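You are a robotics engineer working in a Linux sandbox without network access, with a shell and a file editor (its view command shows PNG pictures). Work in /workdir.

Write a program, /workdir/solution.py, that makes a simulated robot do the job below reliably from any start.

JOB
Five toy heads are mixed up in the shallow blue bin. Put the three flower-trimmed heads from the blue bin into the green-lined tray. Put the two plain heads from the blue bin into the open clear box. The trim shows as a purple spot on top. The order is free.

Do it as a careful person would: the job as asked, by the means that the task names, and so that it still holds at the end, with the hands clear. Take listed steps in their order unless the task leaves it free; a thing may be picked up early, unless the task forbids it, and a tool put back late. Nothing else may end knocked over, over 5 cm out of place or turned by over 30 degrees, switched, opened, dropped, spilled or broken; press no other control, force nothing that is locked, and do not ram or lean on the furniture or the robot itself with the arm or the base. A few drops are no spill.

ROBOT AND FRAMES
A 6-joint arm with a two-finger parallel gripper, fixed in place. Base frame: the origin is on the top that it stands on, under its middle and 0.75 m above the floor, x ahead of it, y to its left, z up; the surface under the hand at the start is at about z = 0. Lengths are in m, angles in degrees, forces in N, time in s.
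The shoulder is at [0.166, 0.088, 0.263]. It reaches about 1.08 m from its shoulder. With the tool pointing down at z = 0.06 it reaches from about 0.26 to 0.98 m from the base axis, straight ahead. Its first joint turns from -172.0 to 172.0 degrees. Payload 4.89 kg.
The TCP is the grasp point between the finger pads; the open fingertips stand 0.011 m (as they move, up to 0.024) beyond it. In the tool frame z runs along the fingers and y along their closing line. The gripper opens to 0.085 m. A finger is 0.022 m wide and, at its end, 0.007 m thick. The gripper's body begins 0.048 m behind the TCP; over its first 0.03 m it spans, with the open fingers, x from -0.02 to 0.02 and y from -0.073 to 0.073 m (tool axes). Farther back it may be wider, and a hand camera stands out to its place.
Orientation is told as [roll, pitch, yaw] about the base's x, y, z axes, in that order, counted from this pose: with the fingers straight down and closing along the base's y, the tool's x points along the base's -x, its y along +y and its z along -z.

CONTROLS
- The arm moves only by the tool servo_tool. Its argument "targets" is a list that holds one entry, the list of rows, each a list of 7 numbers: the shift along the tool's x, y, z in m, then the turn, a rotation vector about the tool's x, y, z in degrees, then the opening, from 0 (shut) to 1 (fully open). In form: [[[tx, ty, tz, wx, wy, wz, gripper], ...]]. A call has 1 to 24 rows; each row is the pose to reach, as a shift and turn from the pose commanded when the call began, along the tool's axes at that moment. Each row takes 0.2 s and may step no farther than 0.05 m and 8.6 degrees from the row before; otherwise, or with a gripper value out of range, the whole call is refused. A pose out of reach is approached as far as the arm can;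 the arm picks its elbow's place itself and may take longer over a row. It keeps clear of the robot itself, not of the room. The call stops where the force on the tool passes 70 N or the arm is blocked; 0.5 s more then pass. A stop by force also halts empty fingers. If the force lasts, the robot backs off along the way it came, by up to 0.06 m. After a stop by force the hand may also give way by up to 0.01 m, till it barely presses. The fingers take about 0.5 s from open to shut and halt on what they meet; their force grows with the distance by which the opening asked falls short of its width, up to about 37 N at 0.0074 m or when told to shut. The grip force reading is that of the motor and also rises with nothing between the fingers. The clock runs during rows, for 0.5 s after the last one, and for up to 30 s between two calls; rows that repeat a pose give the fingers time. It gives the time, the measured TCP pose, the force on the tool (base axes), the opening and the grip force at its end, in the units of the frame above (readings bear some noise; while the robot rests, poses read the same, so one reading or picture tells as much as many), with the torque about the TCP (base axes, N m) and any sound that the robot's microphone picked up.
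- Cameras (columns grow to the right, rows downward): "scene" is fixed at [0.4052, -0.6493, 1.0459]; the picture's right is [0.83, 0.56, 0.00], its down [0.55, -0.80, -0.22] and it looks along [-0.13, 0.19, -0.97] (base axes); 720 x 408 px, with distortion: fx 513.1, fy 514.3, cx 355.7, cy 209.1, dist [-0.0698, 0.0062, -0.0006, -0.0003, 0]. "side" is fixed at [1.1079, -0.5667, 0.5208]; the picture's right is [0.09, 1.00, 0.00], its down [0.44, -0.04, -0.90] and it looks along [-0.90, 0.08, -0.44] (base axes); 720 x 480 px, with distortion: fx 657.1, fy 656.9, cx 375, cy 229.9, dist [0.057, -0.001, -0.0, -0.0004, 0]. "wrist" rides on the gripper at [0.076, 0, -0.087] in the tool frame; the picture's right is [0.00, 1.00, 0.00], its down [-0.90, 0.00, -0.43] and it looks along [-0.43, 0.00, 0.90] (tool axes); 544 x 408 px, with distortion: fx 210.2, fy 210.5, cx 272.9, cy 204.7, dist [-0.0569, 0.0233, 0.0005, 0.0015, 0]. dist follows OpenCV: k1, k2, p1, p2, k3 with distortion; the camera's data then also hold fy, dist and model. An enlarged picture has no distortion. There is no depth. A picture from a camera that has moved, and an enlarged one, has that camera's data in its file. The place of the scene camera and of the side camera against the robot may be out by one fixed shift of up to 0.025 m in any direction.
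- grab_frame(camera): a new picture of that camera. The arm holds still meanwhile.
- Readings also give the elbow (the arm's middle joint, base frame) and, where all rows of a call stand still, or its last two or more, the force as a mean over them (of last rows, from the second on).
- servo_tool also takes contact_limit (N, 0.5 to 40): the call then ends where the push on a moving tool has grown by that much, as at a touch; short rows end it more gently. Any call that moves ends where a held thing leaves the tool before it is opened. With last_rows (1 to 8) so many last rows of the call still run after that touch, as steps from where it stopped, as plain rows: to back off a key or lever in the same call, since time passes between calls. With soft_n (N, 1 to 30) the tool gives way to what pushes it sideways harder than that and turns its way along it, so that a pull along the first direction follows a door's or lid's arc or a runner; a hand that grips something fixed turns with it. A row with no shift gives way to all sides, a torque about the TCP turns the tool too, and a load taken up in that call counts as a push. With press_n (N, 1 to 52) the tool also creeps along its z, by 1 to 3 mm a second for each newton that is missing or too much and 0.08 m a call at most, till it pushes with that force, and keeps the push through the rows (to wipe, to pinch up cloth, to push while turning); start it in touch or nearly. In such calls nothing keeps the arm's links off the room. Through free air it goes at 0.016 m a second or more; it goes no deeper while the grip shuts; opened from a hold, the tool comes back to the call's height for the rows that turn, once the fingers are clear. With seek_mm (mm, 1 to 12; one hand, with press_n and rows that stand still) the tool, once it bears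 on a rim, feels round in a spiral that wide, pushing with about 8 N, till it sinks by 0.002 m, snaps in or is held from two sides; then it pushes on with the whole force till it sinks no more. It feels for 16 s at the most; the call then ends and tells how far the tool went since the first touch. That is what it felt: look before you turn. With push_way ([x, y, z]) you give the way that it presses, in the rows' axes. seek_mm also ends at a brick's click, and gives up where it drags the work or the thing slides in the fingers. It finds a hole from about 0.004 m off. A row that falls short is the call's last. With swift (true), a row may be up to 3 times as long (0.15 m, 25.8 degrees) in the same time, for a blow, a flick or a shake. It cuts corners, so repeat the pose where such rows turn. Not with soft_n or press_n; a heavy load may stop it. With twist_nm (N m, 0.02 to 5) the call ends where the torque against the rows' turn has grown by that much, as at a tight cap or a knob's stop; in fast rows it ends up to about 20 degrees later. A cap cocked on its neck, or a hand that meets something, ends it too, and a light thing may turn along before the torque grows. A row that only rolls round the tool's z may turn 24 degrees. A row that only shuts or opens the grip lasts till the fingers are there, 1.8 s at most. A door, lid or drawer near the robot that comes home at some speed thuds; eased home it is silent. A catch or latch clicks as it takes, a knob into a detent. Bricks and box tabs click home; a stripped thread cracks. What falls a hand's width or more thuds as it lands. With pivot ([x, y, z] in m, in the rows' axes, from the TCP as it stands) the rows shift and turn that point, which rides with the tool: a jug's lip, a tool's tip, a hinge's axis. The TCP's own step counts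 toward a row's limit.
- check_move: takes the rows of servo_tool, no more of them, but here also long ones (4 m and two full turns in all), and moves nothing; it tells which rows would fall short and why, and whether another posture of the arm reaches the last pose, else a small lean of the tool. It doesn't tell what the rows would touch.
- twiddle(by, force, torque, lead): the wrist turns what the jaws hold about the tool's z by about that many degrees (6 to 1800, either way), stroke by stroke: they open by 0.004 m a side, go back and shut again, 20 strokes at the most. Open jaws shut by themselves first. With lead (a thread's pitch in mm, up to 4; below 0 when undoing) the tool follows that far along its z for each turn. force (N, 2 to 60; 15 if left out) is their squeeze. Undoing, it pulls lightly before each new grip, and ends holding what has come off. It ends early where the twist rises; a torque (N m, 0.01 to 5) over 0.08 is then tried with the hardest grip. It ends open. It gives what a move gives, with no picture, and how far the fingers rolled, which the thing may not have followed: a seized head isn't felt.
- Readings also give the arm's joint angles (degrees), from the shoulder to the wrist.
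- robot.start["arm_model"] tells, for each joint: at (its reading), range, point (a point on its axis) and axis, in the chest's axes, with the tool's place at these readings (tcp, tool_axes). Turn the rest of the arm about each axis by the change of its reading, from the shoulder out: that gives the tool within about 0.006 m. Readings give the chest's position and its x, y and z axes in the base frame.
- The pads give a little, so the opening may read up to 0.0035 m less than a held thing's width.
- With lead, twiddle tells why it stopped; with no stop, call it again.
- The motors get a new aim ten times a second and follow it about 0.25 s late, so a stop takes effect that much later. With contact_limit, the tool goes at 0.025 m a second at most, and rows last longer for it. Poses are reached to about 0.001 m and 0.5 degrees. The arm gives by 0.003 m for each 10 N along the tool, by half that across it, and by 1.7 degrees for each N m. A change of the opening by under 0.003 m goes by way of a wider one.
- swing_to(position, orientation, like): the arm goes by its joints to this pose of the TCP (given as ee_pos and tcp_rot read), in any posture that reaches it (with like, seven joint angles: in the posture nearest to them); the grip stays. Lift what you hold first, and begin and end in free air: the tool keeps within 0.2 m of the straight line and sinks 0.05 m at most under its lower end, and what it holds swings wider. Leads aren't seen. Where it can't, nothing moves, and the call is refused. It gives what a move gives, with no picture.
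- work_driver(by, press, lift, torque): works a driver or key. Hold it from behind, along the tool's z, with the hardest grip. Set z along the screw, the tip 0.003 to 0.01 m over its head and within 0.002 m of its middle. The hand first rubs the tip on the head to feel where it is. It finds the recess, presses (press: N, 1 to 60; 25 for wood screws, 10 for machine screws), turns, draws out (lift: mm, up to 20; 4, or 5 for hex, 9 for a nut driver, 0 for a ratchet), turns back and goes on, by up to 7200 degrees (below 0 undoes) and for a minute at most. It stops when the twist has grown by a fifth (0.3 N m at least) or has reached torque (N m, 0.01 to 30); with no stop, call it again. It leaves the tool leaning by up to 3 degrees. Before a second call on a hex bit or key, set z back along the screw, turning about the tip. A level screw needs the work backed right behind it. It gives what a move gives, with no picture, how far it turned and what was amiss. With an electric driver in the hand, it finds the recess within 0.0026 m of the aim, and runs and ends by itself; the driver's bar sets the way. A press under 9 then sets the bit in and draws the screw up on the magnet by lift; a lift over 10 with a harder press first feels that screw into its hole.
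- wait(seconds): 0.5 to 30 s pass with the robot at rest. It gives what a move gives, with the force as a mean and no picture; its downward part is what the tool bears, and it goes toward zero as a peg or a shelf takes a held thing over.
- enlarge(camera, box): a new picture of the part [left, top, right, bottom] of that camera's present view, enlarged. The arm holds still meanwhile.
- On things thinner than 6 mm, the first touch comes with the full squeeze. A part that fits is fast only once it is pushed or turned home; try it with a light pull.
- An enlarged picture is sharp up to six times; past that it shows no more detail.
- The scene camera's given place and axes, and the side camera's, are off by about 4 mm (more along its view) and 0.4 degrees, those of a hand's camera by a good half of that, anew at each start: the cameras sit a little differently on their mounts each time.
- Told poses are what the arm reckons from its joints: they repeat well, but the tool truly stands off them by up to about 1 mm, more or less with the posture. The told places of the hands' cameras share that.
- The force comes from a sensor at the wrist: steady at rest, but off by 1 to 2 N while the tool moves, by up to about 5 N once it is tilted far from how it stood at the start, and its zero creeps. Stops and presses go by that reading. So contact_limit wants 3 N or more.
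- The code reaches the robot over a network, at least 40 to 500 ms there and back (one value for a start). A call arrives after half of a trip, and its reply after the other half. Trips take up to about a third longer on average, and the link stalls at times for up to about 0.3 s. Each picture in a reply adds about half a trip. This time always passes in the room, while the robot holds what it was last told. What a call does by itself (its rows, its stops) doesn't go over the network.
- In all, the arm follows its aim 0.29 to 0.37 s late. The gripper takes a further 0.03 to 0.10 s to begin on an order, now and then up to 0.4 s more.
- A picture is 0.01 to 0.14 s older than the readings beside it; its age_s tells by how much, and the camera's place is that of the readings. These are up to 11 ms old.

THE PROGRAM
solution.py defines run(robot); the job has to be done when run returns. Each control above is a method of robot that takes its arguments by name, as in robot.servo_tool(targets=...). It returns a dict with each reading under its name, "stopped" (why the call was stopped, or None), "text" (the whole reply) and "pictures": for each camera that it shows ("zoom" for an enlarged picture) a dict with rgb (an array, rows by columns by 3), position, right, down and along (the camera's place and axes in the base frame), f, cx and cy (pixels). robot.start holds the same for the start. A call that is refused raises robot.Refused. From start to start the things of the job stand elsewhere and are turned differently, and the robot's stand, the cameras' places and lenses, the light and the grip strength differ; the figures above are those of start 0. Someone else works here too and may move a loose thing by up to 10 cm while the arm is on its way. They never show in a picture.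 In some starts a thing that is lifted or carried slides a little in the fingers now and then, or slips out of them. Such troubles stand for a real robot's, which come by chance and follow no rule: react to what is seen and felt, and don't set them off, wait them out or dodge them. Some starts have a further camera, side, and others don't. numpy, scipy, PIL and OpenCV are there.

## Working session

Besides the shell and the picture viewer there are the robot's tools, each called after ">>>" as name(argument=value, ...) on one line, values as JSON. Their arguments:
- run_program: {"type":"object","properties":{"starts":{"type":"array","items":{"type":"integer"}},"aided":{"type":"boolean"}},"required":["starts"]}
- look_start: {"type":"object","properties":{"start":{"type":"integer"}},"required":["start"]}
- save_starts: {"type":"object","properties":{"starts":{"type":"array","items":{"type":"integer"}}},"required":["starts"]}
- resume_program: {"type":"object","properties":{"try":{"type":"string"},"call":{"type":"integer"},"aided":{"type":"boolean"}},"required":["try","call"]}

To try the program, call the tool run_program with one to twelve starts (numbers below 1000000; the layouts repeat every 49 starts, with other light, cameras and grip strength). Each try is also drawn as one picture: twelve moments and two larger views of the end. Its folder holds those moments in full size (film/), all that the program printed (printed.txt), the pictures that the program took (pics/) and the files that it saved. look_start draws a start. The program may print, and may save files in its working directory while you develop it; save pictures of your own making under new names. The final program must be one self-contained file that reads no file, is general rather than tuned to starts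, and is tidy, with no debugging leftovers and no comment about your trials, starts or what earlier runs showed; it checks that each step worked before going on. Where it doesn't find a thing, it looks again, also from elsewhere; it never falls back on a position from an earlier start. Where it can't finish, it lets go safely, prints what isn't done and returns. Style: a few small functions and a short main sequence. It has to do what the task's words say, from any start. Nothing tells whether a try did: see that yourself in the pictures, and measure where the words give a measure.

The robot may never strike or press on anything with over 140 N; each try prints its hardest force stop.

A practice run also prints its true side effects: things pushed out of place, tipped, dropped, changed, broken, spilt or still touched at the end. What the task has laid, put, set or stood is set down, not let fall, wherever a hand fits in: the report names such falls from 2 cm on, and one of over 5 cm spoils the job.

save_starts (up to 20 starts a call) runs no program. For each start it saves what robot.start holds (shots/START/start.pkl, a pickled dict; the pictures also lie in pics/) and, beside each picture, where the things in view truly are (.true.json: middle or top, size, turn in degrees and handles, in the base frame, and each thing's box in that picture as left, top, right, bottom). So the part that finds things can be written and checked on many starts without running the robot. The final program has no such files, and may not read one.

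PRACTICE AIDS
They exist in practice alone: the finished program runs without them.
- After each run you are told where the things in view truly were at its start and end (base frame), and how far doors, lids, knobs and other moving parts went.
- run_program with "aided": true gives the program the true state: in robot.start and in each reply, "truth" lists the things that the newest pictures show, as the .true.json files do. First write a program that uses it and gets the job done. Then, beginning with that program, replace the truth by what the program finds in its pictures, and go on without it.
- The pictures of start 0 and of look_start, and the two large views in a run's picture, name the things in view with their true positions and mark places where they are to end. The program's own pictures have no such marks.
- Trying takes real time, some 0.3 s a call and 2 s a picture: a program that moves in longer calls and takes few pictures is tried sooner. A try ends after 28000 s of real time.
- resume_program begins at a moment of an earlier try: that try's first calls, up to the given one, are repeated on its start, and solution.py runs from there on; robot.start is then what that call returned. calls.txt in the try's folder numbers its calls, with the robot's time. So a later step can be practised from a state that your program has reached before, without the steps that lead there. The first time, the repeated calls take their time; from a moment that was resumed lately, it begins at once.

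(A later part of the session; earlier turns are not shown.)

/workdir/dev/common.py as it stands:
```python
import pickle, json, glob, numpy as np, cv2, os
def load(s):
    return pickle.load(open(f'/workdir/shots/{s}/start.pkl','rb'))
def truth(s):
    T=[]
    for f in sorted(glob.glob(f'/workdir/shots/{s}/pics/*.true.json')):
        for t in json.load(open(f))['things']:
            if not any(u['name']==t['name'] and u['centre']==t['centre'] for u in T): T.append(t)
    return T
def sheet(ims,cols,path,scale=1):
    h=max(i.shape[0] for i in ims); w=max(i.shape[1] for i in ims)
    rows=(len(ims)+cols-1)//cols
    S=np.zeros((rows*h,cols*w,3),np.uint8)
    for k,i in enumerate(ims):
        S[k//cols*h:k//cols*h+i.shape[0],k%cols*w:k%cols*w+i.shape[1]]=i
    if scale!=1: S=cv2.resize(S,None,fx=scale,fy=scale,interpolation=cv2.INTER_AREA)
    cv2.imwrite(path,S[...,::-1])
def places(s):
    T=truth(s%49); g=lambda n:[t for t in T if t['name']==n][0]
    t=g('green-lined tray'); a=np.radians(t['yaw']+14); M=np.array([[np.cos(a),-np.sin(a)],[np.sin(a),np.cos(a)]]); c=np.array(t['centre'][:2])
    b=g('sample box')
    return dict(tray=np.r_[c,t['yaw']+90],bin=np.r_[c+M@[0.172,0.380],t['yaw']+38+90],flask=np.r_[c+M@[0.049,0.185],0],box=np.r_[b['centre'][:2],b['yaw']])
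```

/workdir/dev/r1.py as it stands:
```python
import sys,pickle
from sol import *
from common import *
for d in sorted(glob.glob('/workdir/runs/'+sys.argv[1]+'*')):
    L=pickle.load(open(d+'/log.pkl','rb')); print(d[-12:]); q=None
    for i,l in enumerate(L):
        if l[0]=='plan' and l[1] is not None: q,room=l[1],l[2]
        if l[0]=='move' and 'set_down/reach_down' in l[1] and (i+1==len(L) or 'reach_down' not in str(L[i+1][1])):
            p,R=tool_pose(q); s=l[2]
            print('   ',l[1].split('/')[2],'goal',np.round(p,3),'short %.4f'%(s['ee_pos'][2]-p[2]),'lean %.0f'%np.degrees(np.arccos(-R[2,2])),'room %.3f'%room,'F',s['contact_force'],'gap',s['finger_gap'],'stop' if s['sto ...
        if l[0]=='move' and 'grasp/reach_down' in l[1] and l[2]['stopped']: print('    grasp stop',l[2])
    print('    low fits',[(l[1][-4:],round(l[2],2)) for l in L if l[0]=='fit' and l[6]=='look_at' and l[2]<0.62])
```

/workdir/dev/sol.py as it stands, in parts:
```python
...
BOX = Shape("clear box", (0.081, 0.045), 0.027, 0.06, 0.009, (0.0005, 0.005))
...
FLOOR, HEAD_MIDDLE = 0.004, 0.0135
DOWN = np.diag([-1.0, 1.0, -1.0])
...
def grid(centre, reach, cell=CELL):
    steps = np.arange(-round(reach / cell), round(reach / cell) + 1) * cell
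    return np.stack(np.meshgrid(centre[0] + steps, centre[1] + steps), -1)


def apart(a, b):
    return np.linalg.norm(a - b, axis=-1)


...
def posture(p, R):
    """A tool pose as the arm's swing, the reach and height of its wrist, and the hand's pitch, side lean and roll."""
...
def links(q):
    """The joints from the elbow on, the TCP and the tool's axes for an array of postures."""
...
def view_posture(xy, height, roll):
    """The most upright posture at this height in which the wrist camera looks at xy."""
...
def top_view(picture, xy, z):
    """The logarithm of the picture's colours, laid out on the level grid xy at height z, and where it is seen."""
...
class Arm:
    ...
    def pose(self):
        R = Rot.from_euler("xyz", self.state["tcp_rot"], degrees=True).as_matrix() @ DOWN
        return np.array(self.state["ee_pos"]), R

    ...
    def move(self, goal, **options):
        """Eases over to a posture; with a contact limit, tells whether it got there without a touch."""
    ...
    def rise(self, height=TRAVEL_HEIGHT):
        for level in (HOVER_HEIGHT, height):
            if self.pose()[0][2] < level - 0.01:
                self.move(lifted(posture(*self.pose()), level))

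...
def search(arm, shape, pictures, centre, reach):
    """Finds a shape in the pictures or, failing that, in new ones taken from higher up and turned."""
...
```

```bash
cd /workdir/dev; python - <<'E'
import pickle
from sol import *
np.set_printoptions(precision=3,suppress=True,linewidth=200)
L=pickle.load(open('/workdir/runs/016_start220/log.pkl','rb'))
k=next(i for i,l in enumerate(L) if l[0]=='move' and l[1].count('/move')>4)
for l in L[k-14:k+4]:
    if l[0]=='move':
        s=l[2]; R=Rot.from_euler('xyz',s['tcp_rot'],degrees=True).as_matrix()@DOWN
        print(l[1][-70:],s['ee_pos'],s['tcp_rot'],posture(np.array(s['ee_pos']),R),s['stopped'])
    elif l[0]=='plan': print('plan',l[1],l[2])
    elif l[0]=='pic': print('pic',l[1])
E
python r1.py 016_start223 2>/dev/null; sed -n 128,142p ../runs/016_start220/calls.txt | cut -c1-400
```

```text
count_box/look_at:box/search:box/inspect:box/look_twice/look/move/send [0.0744, -0.4122, 0.2996] [0.1, -0.1, -58.8] [-1.868  0.29   0.279  0.     0.002  0.842] None
pic attempt/advance/put_in_box/count_box/look_at:box/search:box/inspect:box/look_twice/look
_box/look_at:box/search:box/inspect:box/look_twice/look/move/move/send [0.0745, -0.4122, 0.2996] [0.1, -0.1, -58.8] [-1.868  0.29   0.279  0.     0.002  0.842] None
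look_at:box/search:box/inspect:box/look_twice/look/move/move/move/send [0.0745, -0.4122, 0.2995] [0.1, -0.1, -58.8] [-1.868  0.29   0.279  0.     0.002  0.842] None
at:box/search:box/inspect:box/look_twice/look/move/move/move/move/send [0.0745, -0.4122, 0.2995] [0.1, -0.1, -58.8] [-1.868  0.29   0.279  0.     0.002  0.842] None
x/search:box/inspect:box/look_twice/look/move/move/move/move/move/send [0.0745, -0.4122, 0.2995] [0.1, -0.1, -58.8] [-1.868  0.29   0.279  0.     0.002  0.842] None
rch:box/inspect:box/look_twice/look/move/move/move/move/move/move/send [0.0745, -0.4122, 0.2995] [0.1, -0.1, -58.8] [-1.868  0.29   0.279  0.     0.002  0.842] None
ox/inspect:box/look_twice/look/move/move/move/move/move/move/move/send [0.0745, -0.4122, 0.2995] [0.1, -0.1, -58.8] [-1.868  0.29   0.279  0.     0.002  0.842] None
spect:box/look_twice/look/move/move/move/move/move/move/move/move/send [0.0745, -0.4122, 0.2995] [0.1, -0.1, -58.8] [-1.868  0.29   0.279  0.     0.002  0.842] None
016_start223
    put_in_tray goal [ 0.408 -0.841  0.029] short 0.0008 lean 10 room 0.014 F [0.2, 0.6, 3.5] gap 0.0208 
    put_in_tray goal [ 0.419 -0.811  0.029] short 0.0010 lean 10 room 0.014 F [0.5, 1.1, 4.1] gap 0.0211 
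    put_in_tray goal [ 0.437 -0.729  0.028] short 0.1085 lean 20 room 0.012 F [0.3, 1.0, 1.7] gap 0.0 
    put_in_box goal [ 0.245 -0.258  0.029] short -0.0001 lean 0 room 0.008 F [0.5, -0.2, 2.2] gap 0.0208 
    put_in_box goal [ 0.218 -0.294  0.029] short 0.0007 lean 10 room 0.002 F [0.6, 0.1, 1.2] gap 0.0239 stop
    low fits []
128 330.7 s servo_tool
129 333.1 s servo_tool
130 338.5 s servo_tool
131 338.7 s enlarge
132 342.2 s servo_tool
133 342.4 s enlarge
134 343.9 s servo_tool
135 345.1 s servo_tool
136 346.3 s servo_tool
137 347.5 s servo_tool
138 348.8 s servo_tool
139 350.0 s servo_tool
140 351.2 s servo_tool
141 352.4 s servo_tool
142 353.6 s servo_tool
```

```bash
cd /workdir/dev; python - <<'E'
import pickle
from sol import *
np.set_printoptions(precision=3,suppress=True,linewidth=200)
L=pickle.load(open('/workdir/runs/016_start220/log.pkl','rb'))
k=next(i for i,l in enumerate(L) if l[0]=='move' and l[1].count('/move')>4)
for l in L[k-16:k-2]:
    if l[0]=='move':
        s=l[2]; R=Rot.from_euler('xyz',s['tcp_rot'],degrees=True).as_matrix()@DOWN
        print(l[1][-70:],s['ee_pos'],s['tcp_rot'],posture(np.array(s['ee_pos']),R),s['stopped'])
    elif l[0]=='pic': print('pic',l[1])
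    else: print(l)
print([l for l in L[:k] if l[0]=='fit' and l[1]==BOX.name])
for l in L[k-16:k-2]:
    if l[0]=='fit': print(l[3],[view_posture(l[3],0.3,r) for r in(-1.7,np.pi-1.7)])
E
```

```text
attempt/advance/put_in_box/count_box/look_at:box/look/move/send [0.114, -0.424, 0.3] [0.1, -0.3, -82.7] [-1.765  0.305  0.279 -0.004  0.003  0.322] None
pic attempt/advance/put_in_box/count_box/look_at:box/look
('fit', 'clear box', 0.5284328460693359, array([ 0.109, -0.387]), np.float64(1.7016960206944713), 1, 'look_at')
('fit', 'clear box', 0.42193177342414856, array([ 0.012, -0.337]), np.float64(1.5882496193148399), 1, 'candidates')
('fit', 'clear box', 0.4166490137577057, array([ 0.102, -0.389]), np.float64(1.48352986419518), 1, 'candidates')
('fit', 'clear box', 0.5374637842178345, array([-0.019, -0.374]), np.float64(0.008726646259971648), 1, 'candidates')
('fit', 'clear box', 0.4253852367401123, array([ 0.225, -0.298]), np.float64(1.5707963267948966), 1, 'candidates')
('fit', 'clear box', 0.40099039673805237, array([ 0.243, -0.437]), np.float64(3.080506129769992), 1, 'candidates')
('fit', 'clear box', 0.42193177342414856, array([ 0.012, -0.337]), np.float64(1.5882496193148399), 1, 'candidates')
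('fit', 'clear box', 0.4166490137577057, array([ 0.102, -0.389]), np.float64(1.48352986419518), 1, 'candidates')
('fit', 'clear box', 0.37875717878341675, array([ 0.011, -0.504]), np.float64(0.017453292519943295), 1, 'candidates')
count_box/look_at:box/search:box/inspect:box/look_twice/look/move/send [0.0744, -0.4122, 0.2996] [0.1, -0.1, -58.8] [-1.868  0.29   0.279  0.     0.002  0.842] None
pic attempt/advance/put_in_box/count_box/look_at:box/search:box/inspect:box/look_twice/look
_box/look_at:box/search:box/inspect:box/look_twice/look/move/move/send [0.0745, -0.4122, 0.2996] [0.1, -0.1, -58.8] [-1.868  0.29   0.279  0.     0.002  0.842] None
[('fit', 'clear box', 0.4992886185646057, array([ 0.113, -0.389]), np.float64(1.6929693744344996), 15, 'candidates'), ('fit', 'clear box', 0.35432907938957214, array([0.338, 0.001]), np.float64(1.5707963267948966), 15, 'candidates'), ('fit', 'clear box', 0.33481481671333313, array([0.258, 0.002]), np.float64(1.562069680534925), 15, 'candidates'), ('fit', 'clear box', 0.30964887142181396, array([0.419, 0.002]), np.float64(1.579522973054868), 15, 'candidates'), ('fit', 'clear box', 0.307616263628006, array([-0.025, -0.369]), np.float64(0.0), 15, 'candidates'), ('fit', 'clear box', 0.305630087852478, array([ 0.499, -0.272]), np.float64(1.9373154697137058), 15, 'candidates'), ('fit', 'clear box', 0.5301488041877747, array([ 0.111, -0.391]), np.float64(1.6755160819145565), 2, 'candidates'), ('fit', 'clear box', 0.29766103625297546, array([ 0.106, -0.345]), np.float64(1.6580627893946132), 2, 'candidates'), ('fit', 'clear box', 0.5337401628494263, array([ 0.109, -0.387]), np.float64(1.7016960206944713), 1, 'look_at'), ('fit', 'clear box', 0.43081048130989075, array([ 0.012, -0.338]), np.float64(1.579522973054868), 1, 'candidates'), ('fit',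 'clear box', 0.42725685238838196, array([ 0.102, -0.388]), np.float64(1.48352986419518), 1, 'candidates'), ('fit', 'clear box', 0.5284328460693359, array([ 0.109, -0.387]), np.float64(1.7016960206944713), 1, 'look_at'), ('fit', 'clear box', 0.42193177342414856, array([ 0.012, -0.337]), np.float64(1.5882496193148399), 1, 'candidates'), ('fit', 'clear box', 0.4166490137577057, array([ 0.102, -0.389]), np.float64(1.48352986419518), 1, 'candidates'), ('fit', 'clear box', 0.5374637842178345, array([-0.019, -0.374]), np.float64(0.008726646259971648), 1, 'candidates'), ('fit', 'clear box', 0.4253852367401123, array([ 0.225, -0.298]), np.float64(1.5707963267948966), 1, 'candidates'), ('fit', 'clear box', 0.40099039673805237, array([ 0.243, -0.437]), np.float64(3.080506129769992), 1, 'candidates'), ('fit', 'clear box', 0.42193177342414856, array([ 0.012, -0.337]), np.float64(1.5882496193148399), 1, 'candidates'), ('fit', 'clear box', 0.4166490137577057, array([ 0.102, -0.389]), np.float64(1.48352986419518), 1, 'candidates'), ('fit', 'clear box', 0.37875717878341675, array([ 0.011, -0.504]), np.float64(0.017453292519943295), 1, 'candidates')]
[ 0.109 -0.387] [array([-1.894,  0.263,  0.279,  0.   ,  0.   , -1.251]), array([-1.696,  0.273,  0.279,  0.   ,  0.   ,  1.693])]
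[ 0.012 -0.337] [array([-2.23 ,  0.21 ,  0.279,  0.   ,  0.   , -1.182]), array([-2.002,  0.22 ,  0.279,  0.   ,  0.   ,  1.731])]
[ 0.102 -0.389] [array([-1.911,  0.264,  0.279,  0.   ,  0.   , -1.252]), array([-1.714,  0.275,  0.279,  0.   ,  0.   ,  1.692])]
[-0.019 -0.374] [array([-2.238,  0.255,  0.279,  0.   ,  0.   , -1.241]), array([-2.036,  0.265,  0.279,  0.   ,  0.   ,  1.698])]
[ 0.225 -0.298] [array([-1.583,  0.21 ,  0.279,  0.   ,  0.   , -1.182]), array([-1.354,  0.221,  0.279,  0.   ,  0.   ,  1.731])]
[ 0.243 -0.437] [array([-1.542,  0.351,  0.279,  0.   ,  0.   , -1.332]), array([-1.38 ,  0.361,  0.279,  0.   ,  0.   ,  1.647])]
[ 0.012 -0.337] [array([-2.23 ,  0.21 ,  0.279,  0.   ,  0.   , -1.182]), array([-2.002,  0.22 ,  0.279,  0.   ,  0.   ,  1.731])]
[ 0.102 -0.389] [array([-1.911,  0.264,  0.279,  0.   ,  0.   , -1.252]), array([-1.714,  0.275,  0.279,  0.   ,  0.   ,  1.692])]
[ 0.011 -0.504] [array([-2.011,  0.385,  0.279,  0.   ,  0.   , -1.357]), array([-1.86 ,  0.395,  0.279,  0.   ,  0.   ,  1.634])]
```

```bash
cd /workdir/dev/src; cat > x_probe.py <<'E'

def run(robot):
    arm = Arm(robot); arm.gap = 0
    print(robot.start['text'][:900])
    goal = np.array([-2.036, 0.265, 0.279, 0., 0., 1.698])
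    p0, R0 = arm.pose(); start = posture(p0, R0); print(start)
    _, p, R = links(np.linspace(start, goal, 21)[1:])
    rows = np.c_[(p - p0) @ R0, Rot.from_matrix(R0.T @ R).as_rotvec(degrees=True), np.zeros(20)].tolist()
    print(robot.check_move(targets=[rows])['text'][:1200])
    r = robot.servo_tool(targets=[rows]); print(r['text'][:1200]); print({k: v for k, v in r.items() if k not in ('pictures', 'text', 'truth')})
E
cat ../sol.py x_probe.py > /workdir/solution.py
```

```text
(no output)
```

>>> resume_program(try="016_start220", call=130)

```text
start 220: the program ran to its end; ended at 341 s after 2 calls; force stops 0; side effects: spare head is still touched; spare trimmed was dropped, not set down; flower-trimmed head was let fall 19 cm into its place; picture: runs/017_start220/film.png
truly, at the start (base frame, m): flower-trimmed head middle [0.466, -0.398, 0.016], turned -1.0 degrees; green-lined tray middle [0.306, -0.728, 0.013], turned -14.0 degrees; flower-trimmed head middle [0.474, -0.264, 0.015], turned -1.0 degrees; flower-trimmed head middle [0.506, -0.337, 0.016], turned 0.0 degrees; plain toy head middle [0.537, -0.411, 0.013], turned 0.0 degrees; sample box middle [0.111, -0.39, 0.03], turned 95.0 degrees; plain toy head middle [0.435, -0.324, 0.014], turned 0.0 degrees; flask lid middle [0.355, -0.543, 0.197], turned 0.0 degrees; tyre bag middle [0.238, -0.443, 0.025]; vacuum flask middle [0.355, -0.543, 0.1], turned 0.0 degrees; flower-trimmed head middle [0.263, -0.582, 0.016], turned -37.0 degrees; flower-trimmed head middle [0.245, -0.588, 0.015], turned -118.0 degrees; bear cub figure middle [0.094, -0.64, 0.048], turned 48.0 degrees; bear cub figure middle [0.069, -0.597, 0.027], turned -25.0 degrees; bear cub figure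 middle [0.069, -0.612, 0.036], turned -140.0 degrees; bear cub figure middle [0.089, -0.596, 0.015], turned -90.0 degrees
truly, at the end (base frame, m): flower-trimmed head middle [0.36, -0.833, 0.014], turned 3.0 degrees; green-lined tray middle [0.306, -0.728, 0.013], turned -14.0 degrees; flower-trimmed head middle [0.421, -0.575, 0.008], turned -33.0 degrees; flower-trimmed head middle [0.378, -0.818, 0.014], turned -45.0 degrees; plain toy head middle [0.537, -0.41, 0.013], turned 0.0 degrees; sample box middle [0.111, -0.39, 0.03], turned 95.0 degrees; plain toy head middle [0.073, -0.413, 0.285], turned -87.0 degrees; tyre bag middle [0.238, -0.443, 0.025]; flask lid middle [0.355, -0.543, 0.197], turned 0.0 degrees; bench scale middle [-0.04, -0.315, 0.009], turned 180.0 degrees; bear cub figure middle [0.069, -0.597, 0.027], turned -25.0 degrees; bear cub figure middle [0.069, -0.612, 0.036], turned -140.0 degrees; bear cub figure middle [-0.015, -0.6, 0.04], turned 125.0 degrees; bear cub figure middle [0.047, -0.609, 0.031], turned -14.0 degrees; bear cub figure middle [0.001, -0.604, 0.033], turned -27.0 degrees; bear cub figure middle [-0.043, -0.599, 0.042], turned 118.0 degrees
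truly, parts that move: dial turns from 0 (shut) to 355 (open) degrees: 0 at the start, 0 to 0 on the way, 0 at the end
time_s: 338.5
ee_pos: [0.1139, -0.4239, 0.3]
tcp_rot: [0.1, -0.3, -82.7]
contact_force: [0.5, -0.4, -0.1]
ft_torque: [0.07, 0.08, 0.02]
finger_gap: 0.0208
gripper_force: 39.3
joint angles: [-101.1, -8.2, 0.0, 119.4, 111.5, 89.9, -18.4]
elbow: [0.0789, 0.0579, 0.684]
joints allow a turn about the tool's z of: [190.0, -150.0]
chest position: [0.0, -0.0, 0.2631]
chest axes: [[1.0, 0.0, 0.0], [0.0, 1.0, 0.0], [0.0, 0.0, 1.0]]
[-1.7652671   0.30442605  0.27855482 -0.00441495  0.0033121   0.32187707]
would fall short: row 9, 10, 11, 12, 13, 14, 15, 16, 17, 18, 19, 20 (row 9: the arm would meet the robot's body; short by 0.007 m and 4.0 degrees; no clear posture reaches the last pose from here; it does with the tool turned by [14.0, 6.0, 0.0] degrees about the base axes)
time_s: 341.3
ee_pos: [0.0739, -0.4121, 0.2998]
tcp_rot: [0.1, 0.1, -58.8]
contact_force: [0.5, -0.5, 0.0]
ft_torque: [0.09, 0.09, 0.02]
finger_gap: 0.0208
gripper_force: 40.2
joint angles: [-107.0, -10.3, 0.0, 121.0, 110.6, 90.0, -48.2]
elbow: [0.0891, 0.071, 0.6808]
out of reach, approached as far as the arm can: row 9 (row 9: the arm would meet the robot's body; short by 0.007 m and 4.0 degrees)
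joints allow a turn about the tool's z of: [220.0, -120.0]
chest position: [0.0, -0.0, 0.2631]
chest axes: [[1.0, 0.0, 0.0], [0.0, 1.0, 0.0], [0.0, 0.0, 1.0]]
{'stopped': None, 'time_s': 341.3, 'ee_pos': [0.0739, -0.4121, 0.2998], 'tcp_rot': [0.1, 0.1, -58.8], 'contact_force': [0.5, -0.5, 0.0], 'ft_torque': [0.09, 0.09, 0.02], 'finger_gap': 0.0208, 'gripper_force': 40.2, 'joint angles': [-107.0, -10.3, 0.0, 121.0, 110.6, 90.0, -48.2], 'elbow': [0.0891, 0.071, 0.6808], 'out of reach, approached as far as the arm can': "row 9 (row 9: the arm would meet the robot's body; short by 0.007 m and 4.0 degrees)", "joints allow a turn about the tool's z of": [220.0, -120.0], 'chest position': [0.0, -0.0, 0.2631], 'chest axes': [[1.0, 0.0, 0.0], [0.0, 1.0, 0.0], [0.0, 0.0, 1.0]]}
```

```bash
cd /workdir/dev/src; cat > x_probe.py <<'E'

import re
def run(robot):
    arm = Arm(robot); arm.rise()
    arm.move(np.array([-0.6, 0.5, 0.4, 0, 0, 0.0]))
    p0, R0 = arm.pose()
    for h in (0.46, 0.279, 0.11, 0.01):
        out = []
        for swing in np.arange(-2.6, 1.7, 0.2):
            reaches = np.arange(0.45, 0.13, -0.02)
            Q = [[s, 0.5, 0.4, 0, 0, 0] for s in np.linspace(-0.6, swing, 6)[1:]] + [[swing, r, h, 0, 0, 0] for r in reaches]
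            _, p, R = links(np.array(Q))
            rows = np.c_[(p - p0) @ R0, Rot.from_matrix(R0.T @ R).as_rotvec(degrees=True), np.ones(len(Q))].tolist()
            t = robot.check_move(targets=[rows])['text']
            m = re.search(r'fall short: row (\d+)', t)
            if not m: out.append('%.1f:-' % swing); continue
            k = int(m.group(1)) - 6
            out.append('%.1f:%s%s' % (swing, '%.2f' % reaches[k] if k >= 0 else 'X', 'b' if 'body' in t else 's' if 'itself' in t else '?'))
        print(h, ' '.join(out))
E
cat ../sol.py x_probe.py > /workdir/solution.py
```

```text
(no output)
```

>>> run_program(starts=[220,222,221], aided=true)

```text
start 220: the program ran to its end; ended at 22 s after 89 calls; force stops 0; side effects: none; picture: runs/018_start220/film.png
truly, at the start (base frame, m): flower-trimmed head middle [0.466, -0.398, 0.016], turned -1.0 degrees; green-lined tray middle [0.306, -0.728, 0.013], turned -14.0 degrees; flower-trimmed head middle [0.474, -0.264, 0.015], turned -1.0 degrees; flower-trimmed head middle [0.506, -0.337, 0.016], turned 0.0 degrees; plain toy head middle [0.537, -0.411, 0.013], turned 0.0 degrees; sample box middle [0.111, -0.39, 0.03], turned 95.0 degrees; plain toy head middle [0.435, -0.324, 0.014], turned 0.0 degrees; flask lid middle [0.355, -0.543, 0.197], turned 0.0 degrees; tyre bag middle [0.238, -0.443, 0.025]; vacuum flask middle [0.355, -0.543, 0.1], turned 0.0 degrees; flower-trimmed head middle [0.263, -0.582, 0.016], turned -37.0 degrees; flower-trimmed head middle [0.245, -0.588, 0.015], turned -118.0 degrees; bear cub figure middle [0.094, -0.64, 0.048], turned 48.0 degrees; bear cub figure middle [0.069, -0.597, 0.027], turned -25.0 degrees; bear cub figure middle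 [0.069, -0.612, 0.036], turned -140.0 degrees; bear cub figure middle [0.089, -0.596, 0.015], turned -90.0 degrees
truly, at the end (base frame, m): flower-trimmed head middle [0.466, -0.398, 0.016], turned -1.0 degrees; green-lined tray middle [0.306, -0.728, 0.013], turned -14.0 degrees; flower-trimmed head middle [0.474, -0.264, 0.015], turned -1.0 degrees; flower-trimmed head middle [0.506, -0.337, 0.016], turned 0.0 degrees; plain toy head middle [0.537, -0.411, 0.013], turned 0.0 degrees; sample box middle [0.111, -0.39, 0.03], turned 95.0 degrees; plain toy head middle [0.435, -0.324, 0.014], turned 0.0 degrees; dial middle [0.8, -0.205, 0.048], turned to 0.0 degrees (shut 0.0, open 355.0); shallow bin middle [0.478, -0.348, 0.039], turned 24.0 degrees; clockwork timer middle [0.8, -0.205, 0.017], turned 160.0 degrees; liner sheet middle [0.488, -0.343, 0.013], its own corners [[0.45, -0.503, 0.005], [0.614, -0.431, 0.054], [0.509, -0.192, 0.052], [0.346, -0.263, 0.005]], 93% lying open
truly, parts that move: dial turns from 0 (shut) to 355 (open) degrees: 0 at the start, 0 to 0 on the way, 0 at the end
0.46 -2.6:Xb -2.4:Xb -2.2:Xb -2.0:Xb -1.8:- -1.6:- -1.4:- -1.2:- -1.0:- -0.8:- -0.6:- -0.4:- -0.2:- 0.0:- 0.2:- 0.4:- 0.6:0.21b 0.8:0.25b 1.0:0.27b 1.2:0.25b 1.4:- 1.6:-
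0.279 -2.6:Xb -2.4:Xb -2.2:Xb -2.0:Xb -1.8:- -1.6:- -1.4:- -1.2:- -1.0:- -0.8:- -0.6:- -0.4:- -0.2:- 0.0:- 0.2:- 0.4:- 0.6:0.21b 0.8:0.23b 1.0:0.25b 1.2:0.23b 1.4:- 1.6:-
0.11 -2.6:Xb -2.4:Xb -2.2:Xb -2.0:Xb -1.8:- -1.6:- -1.4:- -1.2:- -1.0:- -0.8:- -0.6:- -0.4:- -0.2:- 0.0:- 0.2:- 0.4:- 0.6:- 0.8:- 1.0:- 1.2:- 1.4:- 1.6:-
0.01 -2.6:Xb -2.4:Xb -2.2:Xb -2.0:Xb -1.8:- -1.6:- -1.4:- -1.2:- -1.0:- -0.8:- -0.6:- -0.4:- -0.2:- 0.0:- 0.2:- 0.4:- 0.6:- 0.8:- 1.0:- 1.2:- 1.4:- 1.6:-

start 222: the program ran to its end; ended at 44 s after 90 calls; force stops 0; side effects: none; picture: runs/018_start222/film.png
truly, at the start (base frame, m): flower-trimmed head middle [0.516, -0.398, 0.016], turned -1.0 degrees; green-lined tray middle [0.356, -0.728, 0.013], turned -14.0 degrees; flower-trimmed head middle [0.524, -0.264, 0.015], turned -1.0 degrees; flower-trimmed head middle [0.556, -0.337, 0.016], turned 0.0 degrees; plain toy head middle [0.587, -0.411, 0.013], turned 0.0 degrees; sample box middle [0.173, -0.407, 0.03], turned -81.0 degrees; plain toy head middle [0.485, -0.324, 0.014], turned 0.0 degrees; bear cub figure middle [0.011, -0.62, 0.043], turned 168.0 degrees; bear cub figure middle [0.007, -0.599, 0.042], turned 118.0 degrees; bear cub figure middle [0.035, -0.6, 0.04], turned 125.0 degrees; bear cub figure middle [0.028, -0.632, 0.042], turned 14.0 degrees; bear cub figure middle [0.056, -0.667, 0.047], turned 49.0 degrees; bear cub figure middle [0.071, -0.692, 0.053], turned -104.0 degrees; bear cub figure middle [0.072, -0.636, 0.041], turned 15.0 degrees; bear cub figure middle [0.065, -0.616, 0.033], turned -69.0 degrees; bear cub figure middle [0.051, -0.604, 0.033], turned -27.0 degrees
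truly, at the end (base frame, m): flower-trimmed head middle [0.516, -0.398, 0.016], turned -1.0 degrees; green-lined tray middle [0.356, -0.728, 0.013], turned -14.0 degrees; flower-trimmed head middle [0.524, -0.264, 0.015], turned -1.0 degrees; flower-trimmed head middle [0.556, -0.337, 0.016], turned 0.0 degrees; plain toy head middle [0.587, -0.411, 0.013], turned 0.0 degrees; sample box middle [0.173, -0.407, 0.03], turned -81.0 degrees; plain toy head middle [0.485, -0.324, 0.014], turned 0.0 degrees; shallow bin middle [0.528, -0.348, 0.039], turned 24.0 degrees; dial middle [0.85, -0.205, 0.048], turned to 0.0 degrees (shut 0.0, open 355.0); liner sheet middle [0.538, -0.343, 0.013], its own corners [[0.5, -0.503, 0.005], [0.664, -0.431, 0.054], [0.559, -0.192, 0.052], [0.396, -0.263, 0.005]], 93% lying open; flask lid middle [0.405, -0.543, 0.197], turned 0.0 degrees
truly, parts that move: dial turns from 0 (shut) to 355 (open) degrees: 0 at the start, 0 to 0 on the way, 0 at the end
0.46 -2.6:Xb -2.4:Xb -2.2:Xb -2.0:Xb -1.8:- -1.6:- -1.4:- -1.2:- -1.0:- -0.8:- -0.6:- -0.4:- -0.2:- 0.0:- 0.2:- 0.4:- 0.6:0.21b 0.8:0.25b 1.0:0.25b 1.2:0.25b 1.4:0.21b 1.6:-
0.279 -2.6:Xb -2.4:Xb -2.2:Xb -2.0:Xb -1.8:- -1.6:- -1.4:- -1.2:- -1.0:- -0.8:- -0.6:- -0.4:- -0.2:- 0.0:- 0.2:- 0.4:- 0.6:0.21b 0.8:0.23b 1.0:0.23b 1.2:0.23b 1.4:0.19b 1.6:-
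0.11 -2.6:Xb -2.4:Xb -2.2:Xb -2.0:Xb -1.8:- -1.6:- -1.4:- -1.2:- -1.0:- -0.8:- -0.6:- -0.4:- -0.2:- 0.0:- 0.2:- 0.4:- 0.6:- 0.8:- 1.0:- 1.2:- 1.4:- 1.6:-
0.01 -2.6:Xb -2.4:Xb -2.2:Xb -2.0:Xb -1.8:- -1.6:- -1.4:- -1.2:- -1.0:- -0.8:- -0.6:- -0.4:- -0.2:- 0.0:- 0.2:- 0.4:- 0.6:- 0.8:- 1.0:- 1.2:- 1.4:- 1.6:-

start 221: the program ran to its end; ended at 48 s after 89 calls; force stops 0; side effects: none; picture: runs/018_start221/film.png
truly, at the start (base frame, m): flower-trimmed head middle [0.932, -0.293, 0.016], turned -46.0 degrees; green-lined tray middle [0.586, -0.413, 0.013], turned -59.0 degrees; flower-trimmed head middle [1.033, -0.203, 0.015], turned -46.0 degrees; flower-trimmed head middle [1.003, -0.278, 0.016], turned -45.0 degrees; plain toy head middle [0.974, -0.352, 0.013], turned -45.0 degrees; sample box middle [0.832, 0.041, 0.03], turned 70.0 degrees; plain toy head middle [0.962, -0.218, 0.014], turned -45.0 degrees; desk fan vanes middle [0.433, 0.33, 0.265], turned to 0.0 degrees (shut 0.0, open 180.0); bench scale middle [0.633, 0.124, 0.009], turned 135.0 degrees; bench scale tare button middle [0.655, 0.224, 0.019], slid to -0.0 (shut 0.0, open 0.002); desk fan speed dial middle [0.443, 0.303, 0.047], turned to 0.0 degrees (shut 0.0, open 120.0); desk fan middle [0.419, 0.369, 0.2], turned 20.0 degrees; bear cub figure middle [0.429, -0.075, 0.042], turned 73.0 degrees; bear cub figure middle [0.449, -0.095, 0.04], turned 80.0 degrees; bear cub figure middle [0.396, -0.061, 0.035], turned 5.0 degrees; bear cub figure middle [0.418, -0.092, 0.043], turned 123.0 degrees
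truly, at the end (base frame, m): flower-trimmed head middle [0.932, -0.293, 0.016], turned -46.0 degrees; green-lined tray middle [0.586, -0.413, 0.013], turned -59.0 degrees; flower-trimmed head middle [1.033, -0.203, 0.015], turned -46.0 degrees; flower-trimmed head middle [1.003, -0.278, 0.016], turned -45.0 degrees; plain toy head middle [0.974, -0.352, 0.013], turned -45.0 degrees; sample box middle [0.832, 0.041, 0.03], turned 70.0 degrees; plain toy head middle [0.962, -0.218, 0.014], turned -45.0 degrees; flask lid middle [0.751, -0.316, 0.197], turned -45.0 degrees; vacuum flask middle [0.751, -0.316, 0.1], turned -45.0 degrees; bear cub figure middle [0.498, -0.2, 0.048], turned 3.0 degrees; flower-trimmed head middle [0.658, -0.279, 0.016], turned -81.0 degrees; flower-trimmed head middle [0.641, -0.271, 0.015], turned -163.0 degrees; bear cub figure middle [0.492, -0.21, 0.035], turned 92.0 degrees; bear cub figure middle [0.5, -0.164, 0.036], turned 175.0 degrees; bear cub figure middle [0.513, -0.2, 0.026], turned -3.0 degrees; flower-trimmed head middle [0.644, -0.303, 0.016], turned -26.0 degrees
truly, parts that move: desk fan vanes turns from 0 (shut) to 180 (open) degrees: 0 at the start, 0 to 0 on the way, 0 at the end; bench scale tare button slides from 0 (shut) to 2 (open) mm: -0 at the start, -0 to -0 on the way, -0 at the end; desk fan speed dial turns from 0 (shut) to 120 (open) degrees: 0 at the start, 0 to 0 on the way, 0 at the end
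0.46 -2.6:Xb -2.4:Xb -2.2:Xb -2.0:Xb -1.8:- -1.6:- -1.4:- -1.2:- -1.0:- -0.8:- -0.6:- -0.4:- -0.2:- 0.0:- 0.2:- 0.4:- 0.6:0.21b 0.8:0.25b 1.0:0.27b 1.2:0.25b 1.4:- 1.6:-
0.279 -2.6:Xb -2.4:Xb -2.2:Xb -2.0:Xb -1.8:- -1.6:- -1.4:- -1.2:- -1.0:- -0.8:- -0.6:- -0.4:- -0.2:- 0.0:- 0.2:- 0.4:- 0.6:0.21b 0.8:0.23b 1.0:0.23b 1.2:0.23b 1.4:- 1.6:-
0.11 -2.6:Xb -2.4:Xb -2.2:Xb -2.0:Xb -1.8:- -1.6:- -1.4:- -1.2:- -1.0:- -0.8:- -0.6:- -0.4:- -0.2:- 0.0:- 0.2:- 0.4:- 0.6:- 0.8:- 1.0:- 1.2:- 1.4:- 1.6:-
0.01 -2.6:Xb -2.4:Xb -2.2:Xb -2.0:Xb -1.8:- -1.6:- -1.4:- -1.2:- -1.0:- -0.8:- -0.6:- -0.4:- -0.2:- 0.0:- 0.2:- 0.4:- 0.6:- 0.8:- 1.0:- 1.2:- 1.4:- 1.6:-
```

View /workdir/runs/016_start220/film.png

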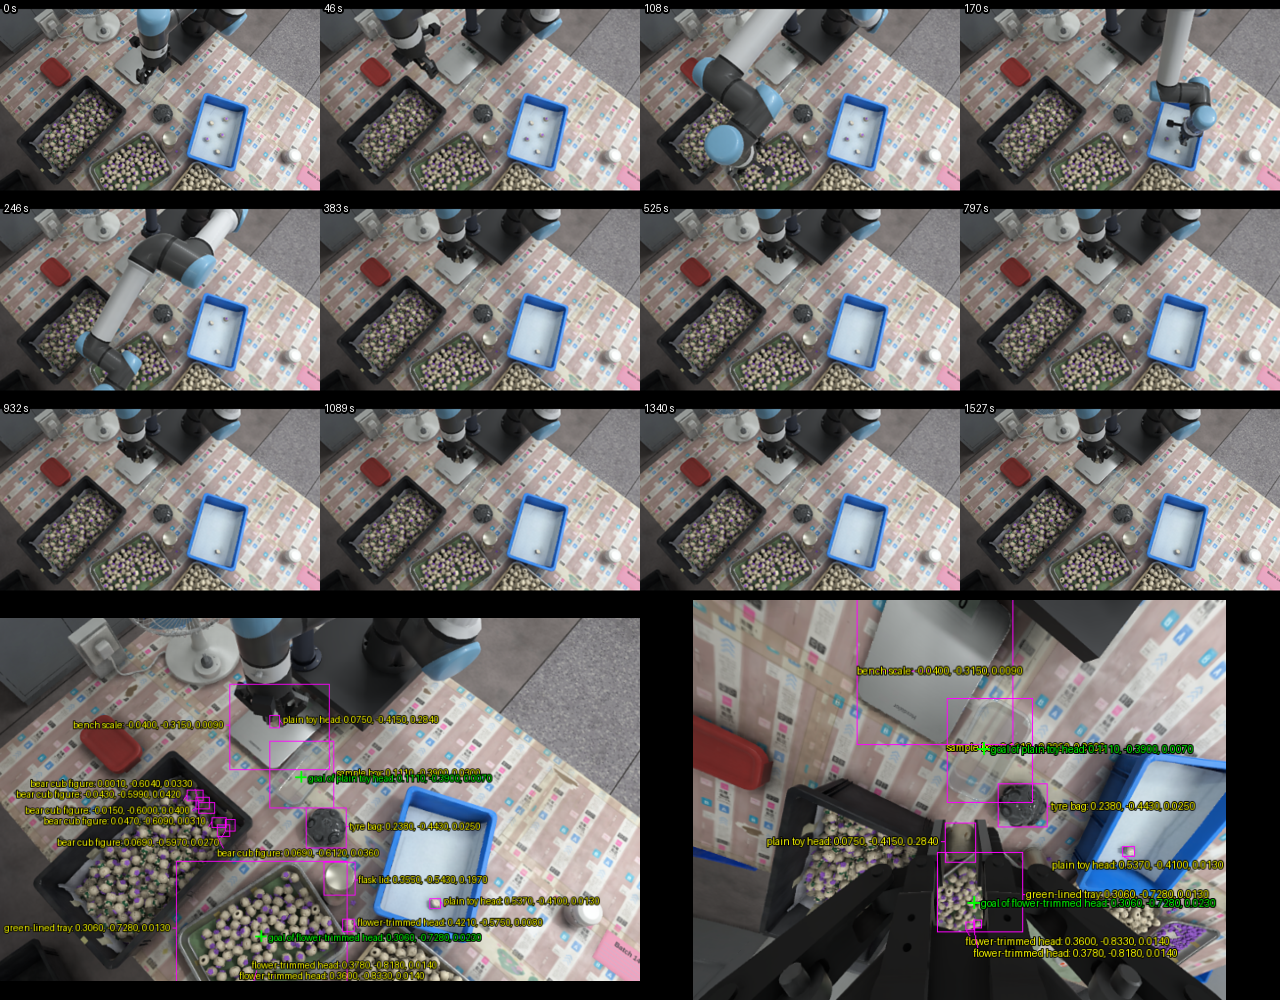

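```bash
cd /workdir/dev; cat > r4.py <<'E'
import pickle,sys
from sol import *
from common import *
np.set_printoptions(precision=3,suppress=True,linewidth=200)
L=pickle.load(open('/workdir/runs/016_start225/log.pkl','rb'))
S=[l[2] for l in L if l[0]=='pic' and l[1].endswith('find_things/look')]
N=[(l[2],l[4]) for l in L if l[0]=='pic' and 'stray_head' in l[1]]
ims=[]
for pic,t in N:
    b=min(S,key=lambda s:apart(np.array(s['position']),np.array(pic['position'])))
    for c in ([1.082,-0.005],[1.1496,-0.2269]):
        if (c[0]<1.1 and abs(t-517.8)<1.5) or (c[0]>1.1 and abs(t-768.5)<1.5):
            xy=grid(c,0.1,0.0006)
            for p in(b,pic):
                v,seen=top_view(p,xy,HEAD_MIDDLE); im=(np.clip(np.exp(v)-15,0,255)*seen[...,None]).astype(np.uint8); cv2.circle(im,(167,167),22,(255,0,0),1); ims.append(im)
            print(np.array(b['position']),np.array(pic['position']))
T=[l[2] for l in L if l[0]=='pic' and 'look_at:tray' in l[1]]
xy=grid([0.62,-0.41],0.15,0.0009)
for p in (T[0],T[1],T[-2],T[-1]):
    v,seen=top_view(p,xy,HEAD_MIDDLE); ims.append((np.clip(np.exp(v)-15,0,255)*seen[...,None]).astype(np.uint8))
sheet(ims,4,'r2.png')
for l in L:
    if l[0]=='move' and 517<l[2]['time_s']<540: print(l[1][-40:],l[2])
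out=[]
for s in range(49):
    b=places(s)['box']; q=posture(np.r_[b[:2],0.03],DOWN); out.append((round(q[0],2),s,b.round(3).tolist()))
print(sorted(out)[:8])
E
python r4.py
```

```text
[0.831 0.052 0.489] [0.831 0.051 0.489]
[ 0.818 -0.147  0.488] [ 0.817 -0.147  0.487]
nce/track_down/stray_head/look/move/send {'ee_pos': [0.9248, 0.0561, 0.4201], 'tcp_rot': [0.2, -11.6, 3.6], 'finger_gap': 0.0853, 'contact_force': [1.3, 0.1, 0.7], 'stopped': None, 'time_s': 517.8}
tempt/advance/track_down/grasp/grip/send {'ee_pos': [0.9246, 0.056, 0.4202], 'tcp_rot': [0.2, -11.7, 3.7], 'finger_gap': 0.0465, 'contact_force': [1.1, 0.3, 0.8], 'stopped': None, 'time_s': 519.9}
ce/track_down/grasp/reach_down/move/send {'ee_pos': [1.0552, -0.0018, 0.3001], 'tcp_rot': [-0.2, -27.1, -7.7], 'finger_gap': 0.046, 'contact_force': [1.8, 0.5, 1.2], 'stopped': None, 'time_s': 522.6}
ce/track_down/grasp/reach_down/move/send {'ee_pos': [1.0772, -0.0041, 0.1305], 'tcp_rot': [-0.2, -27.1, -8.1], 'finger_gap': 0.046, 'contact_force': [0.9, 0.5, 0.0], 'stopped': None, 'time_s': 525.2}
ce/track_down/grasp/reach_down/move/send {'ee_pos': [1.0777, -0.0039, 0.027], 'tcp_rot': [0.2, -26.7, -7.8], 'finger_gap': 0.046, 'contact_force': [0.7, -0.2, 0.2], 'stopped': None, 'time_s': 530.2}
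tempt/advance/track_down/grasp/grip/send {'ee_pos': [1.0777, -0.0039, 0.0271], 'tcp_rot': [0.2, -26.7, -7.8], 'finger_gap': 0.0, 'contact_force': [1.3, 0.3, 0.3], 'stopped': None, 'time_s': 531.8}
in_heads/look_at:bin/look/rise/move/send {'ee_pos': [1.0769, -0.0045, 0.1302], 'tcp_rot': [0.2, -26.7, -7.8], 'finger_gap': 0.0, 'contact_force': [1.3, 0.3, 0.4], 'stopped': None, 'time_s': 533.7}
in_heads/look_at:bin/look/rise/move/send {'ee_pos': [1.053, -0.0007, 0.3], 'tcp_rot': [0.2, -26.7, -7.8], 'finger_gap': 0.0, 'contact_force': [2.1, 0.7, 0.3], 'stopped': None, 'time_s': 536.2}
nce/bin_heads/look_at:bin/look/move/send {'ee_pos': [0.9339, -0.2538, 0.2995], 'tcp_rot': [0.0, -15.4, -16.3], 'finger_gap': 0.0, 'contact_force': [1.3, 0.5, 0.4], 'stopped': None, 'time_s': 539.6}
[(np.float64(-1.79), 24, [0.111, -0.39, 95.0]), (np.float64(-1.73), 0, [0.149, -0.29, 171.0]), (np.float64(-1.65), 9, [0.163, -0.405, 95.0]), (np.float64(-1.63), 36, [0.177, -0.316, -6.0]), (np.float64(-1.62), 26, [0.173, -0.407, -81.0]), (np.float64(-1.6), 46, [0.181, -0.432, -99.0]), (np.float64(-1.59), 17, [0.187, -0.291, 77.0]), (np.float64(-1.58), 21, [0.191, -0.274, -6.0])]
```

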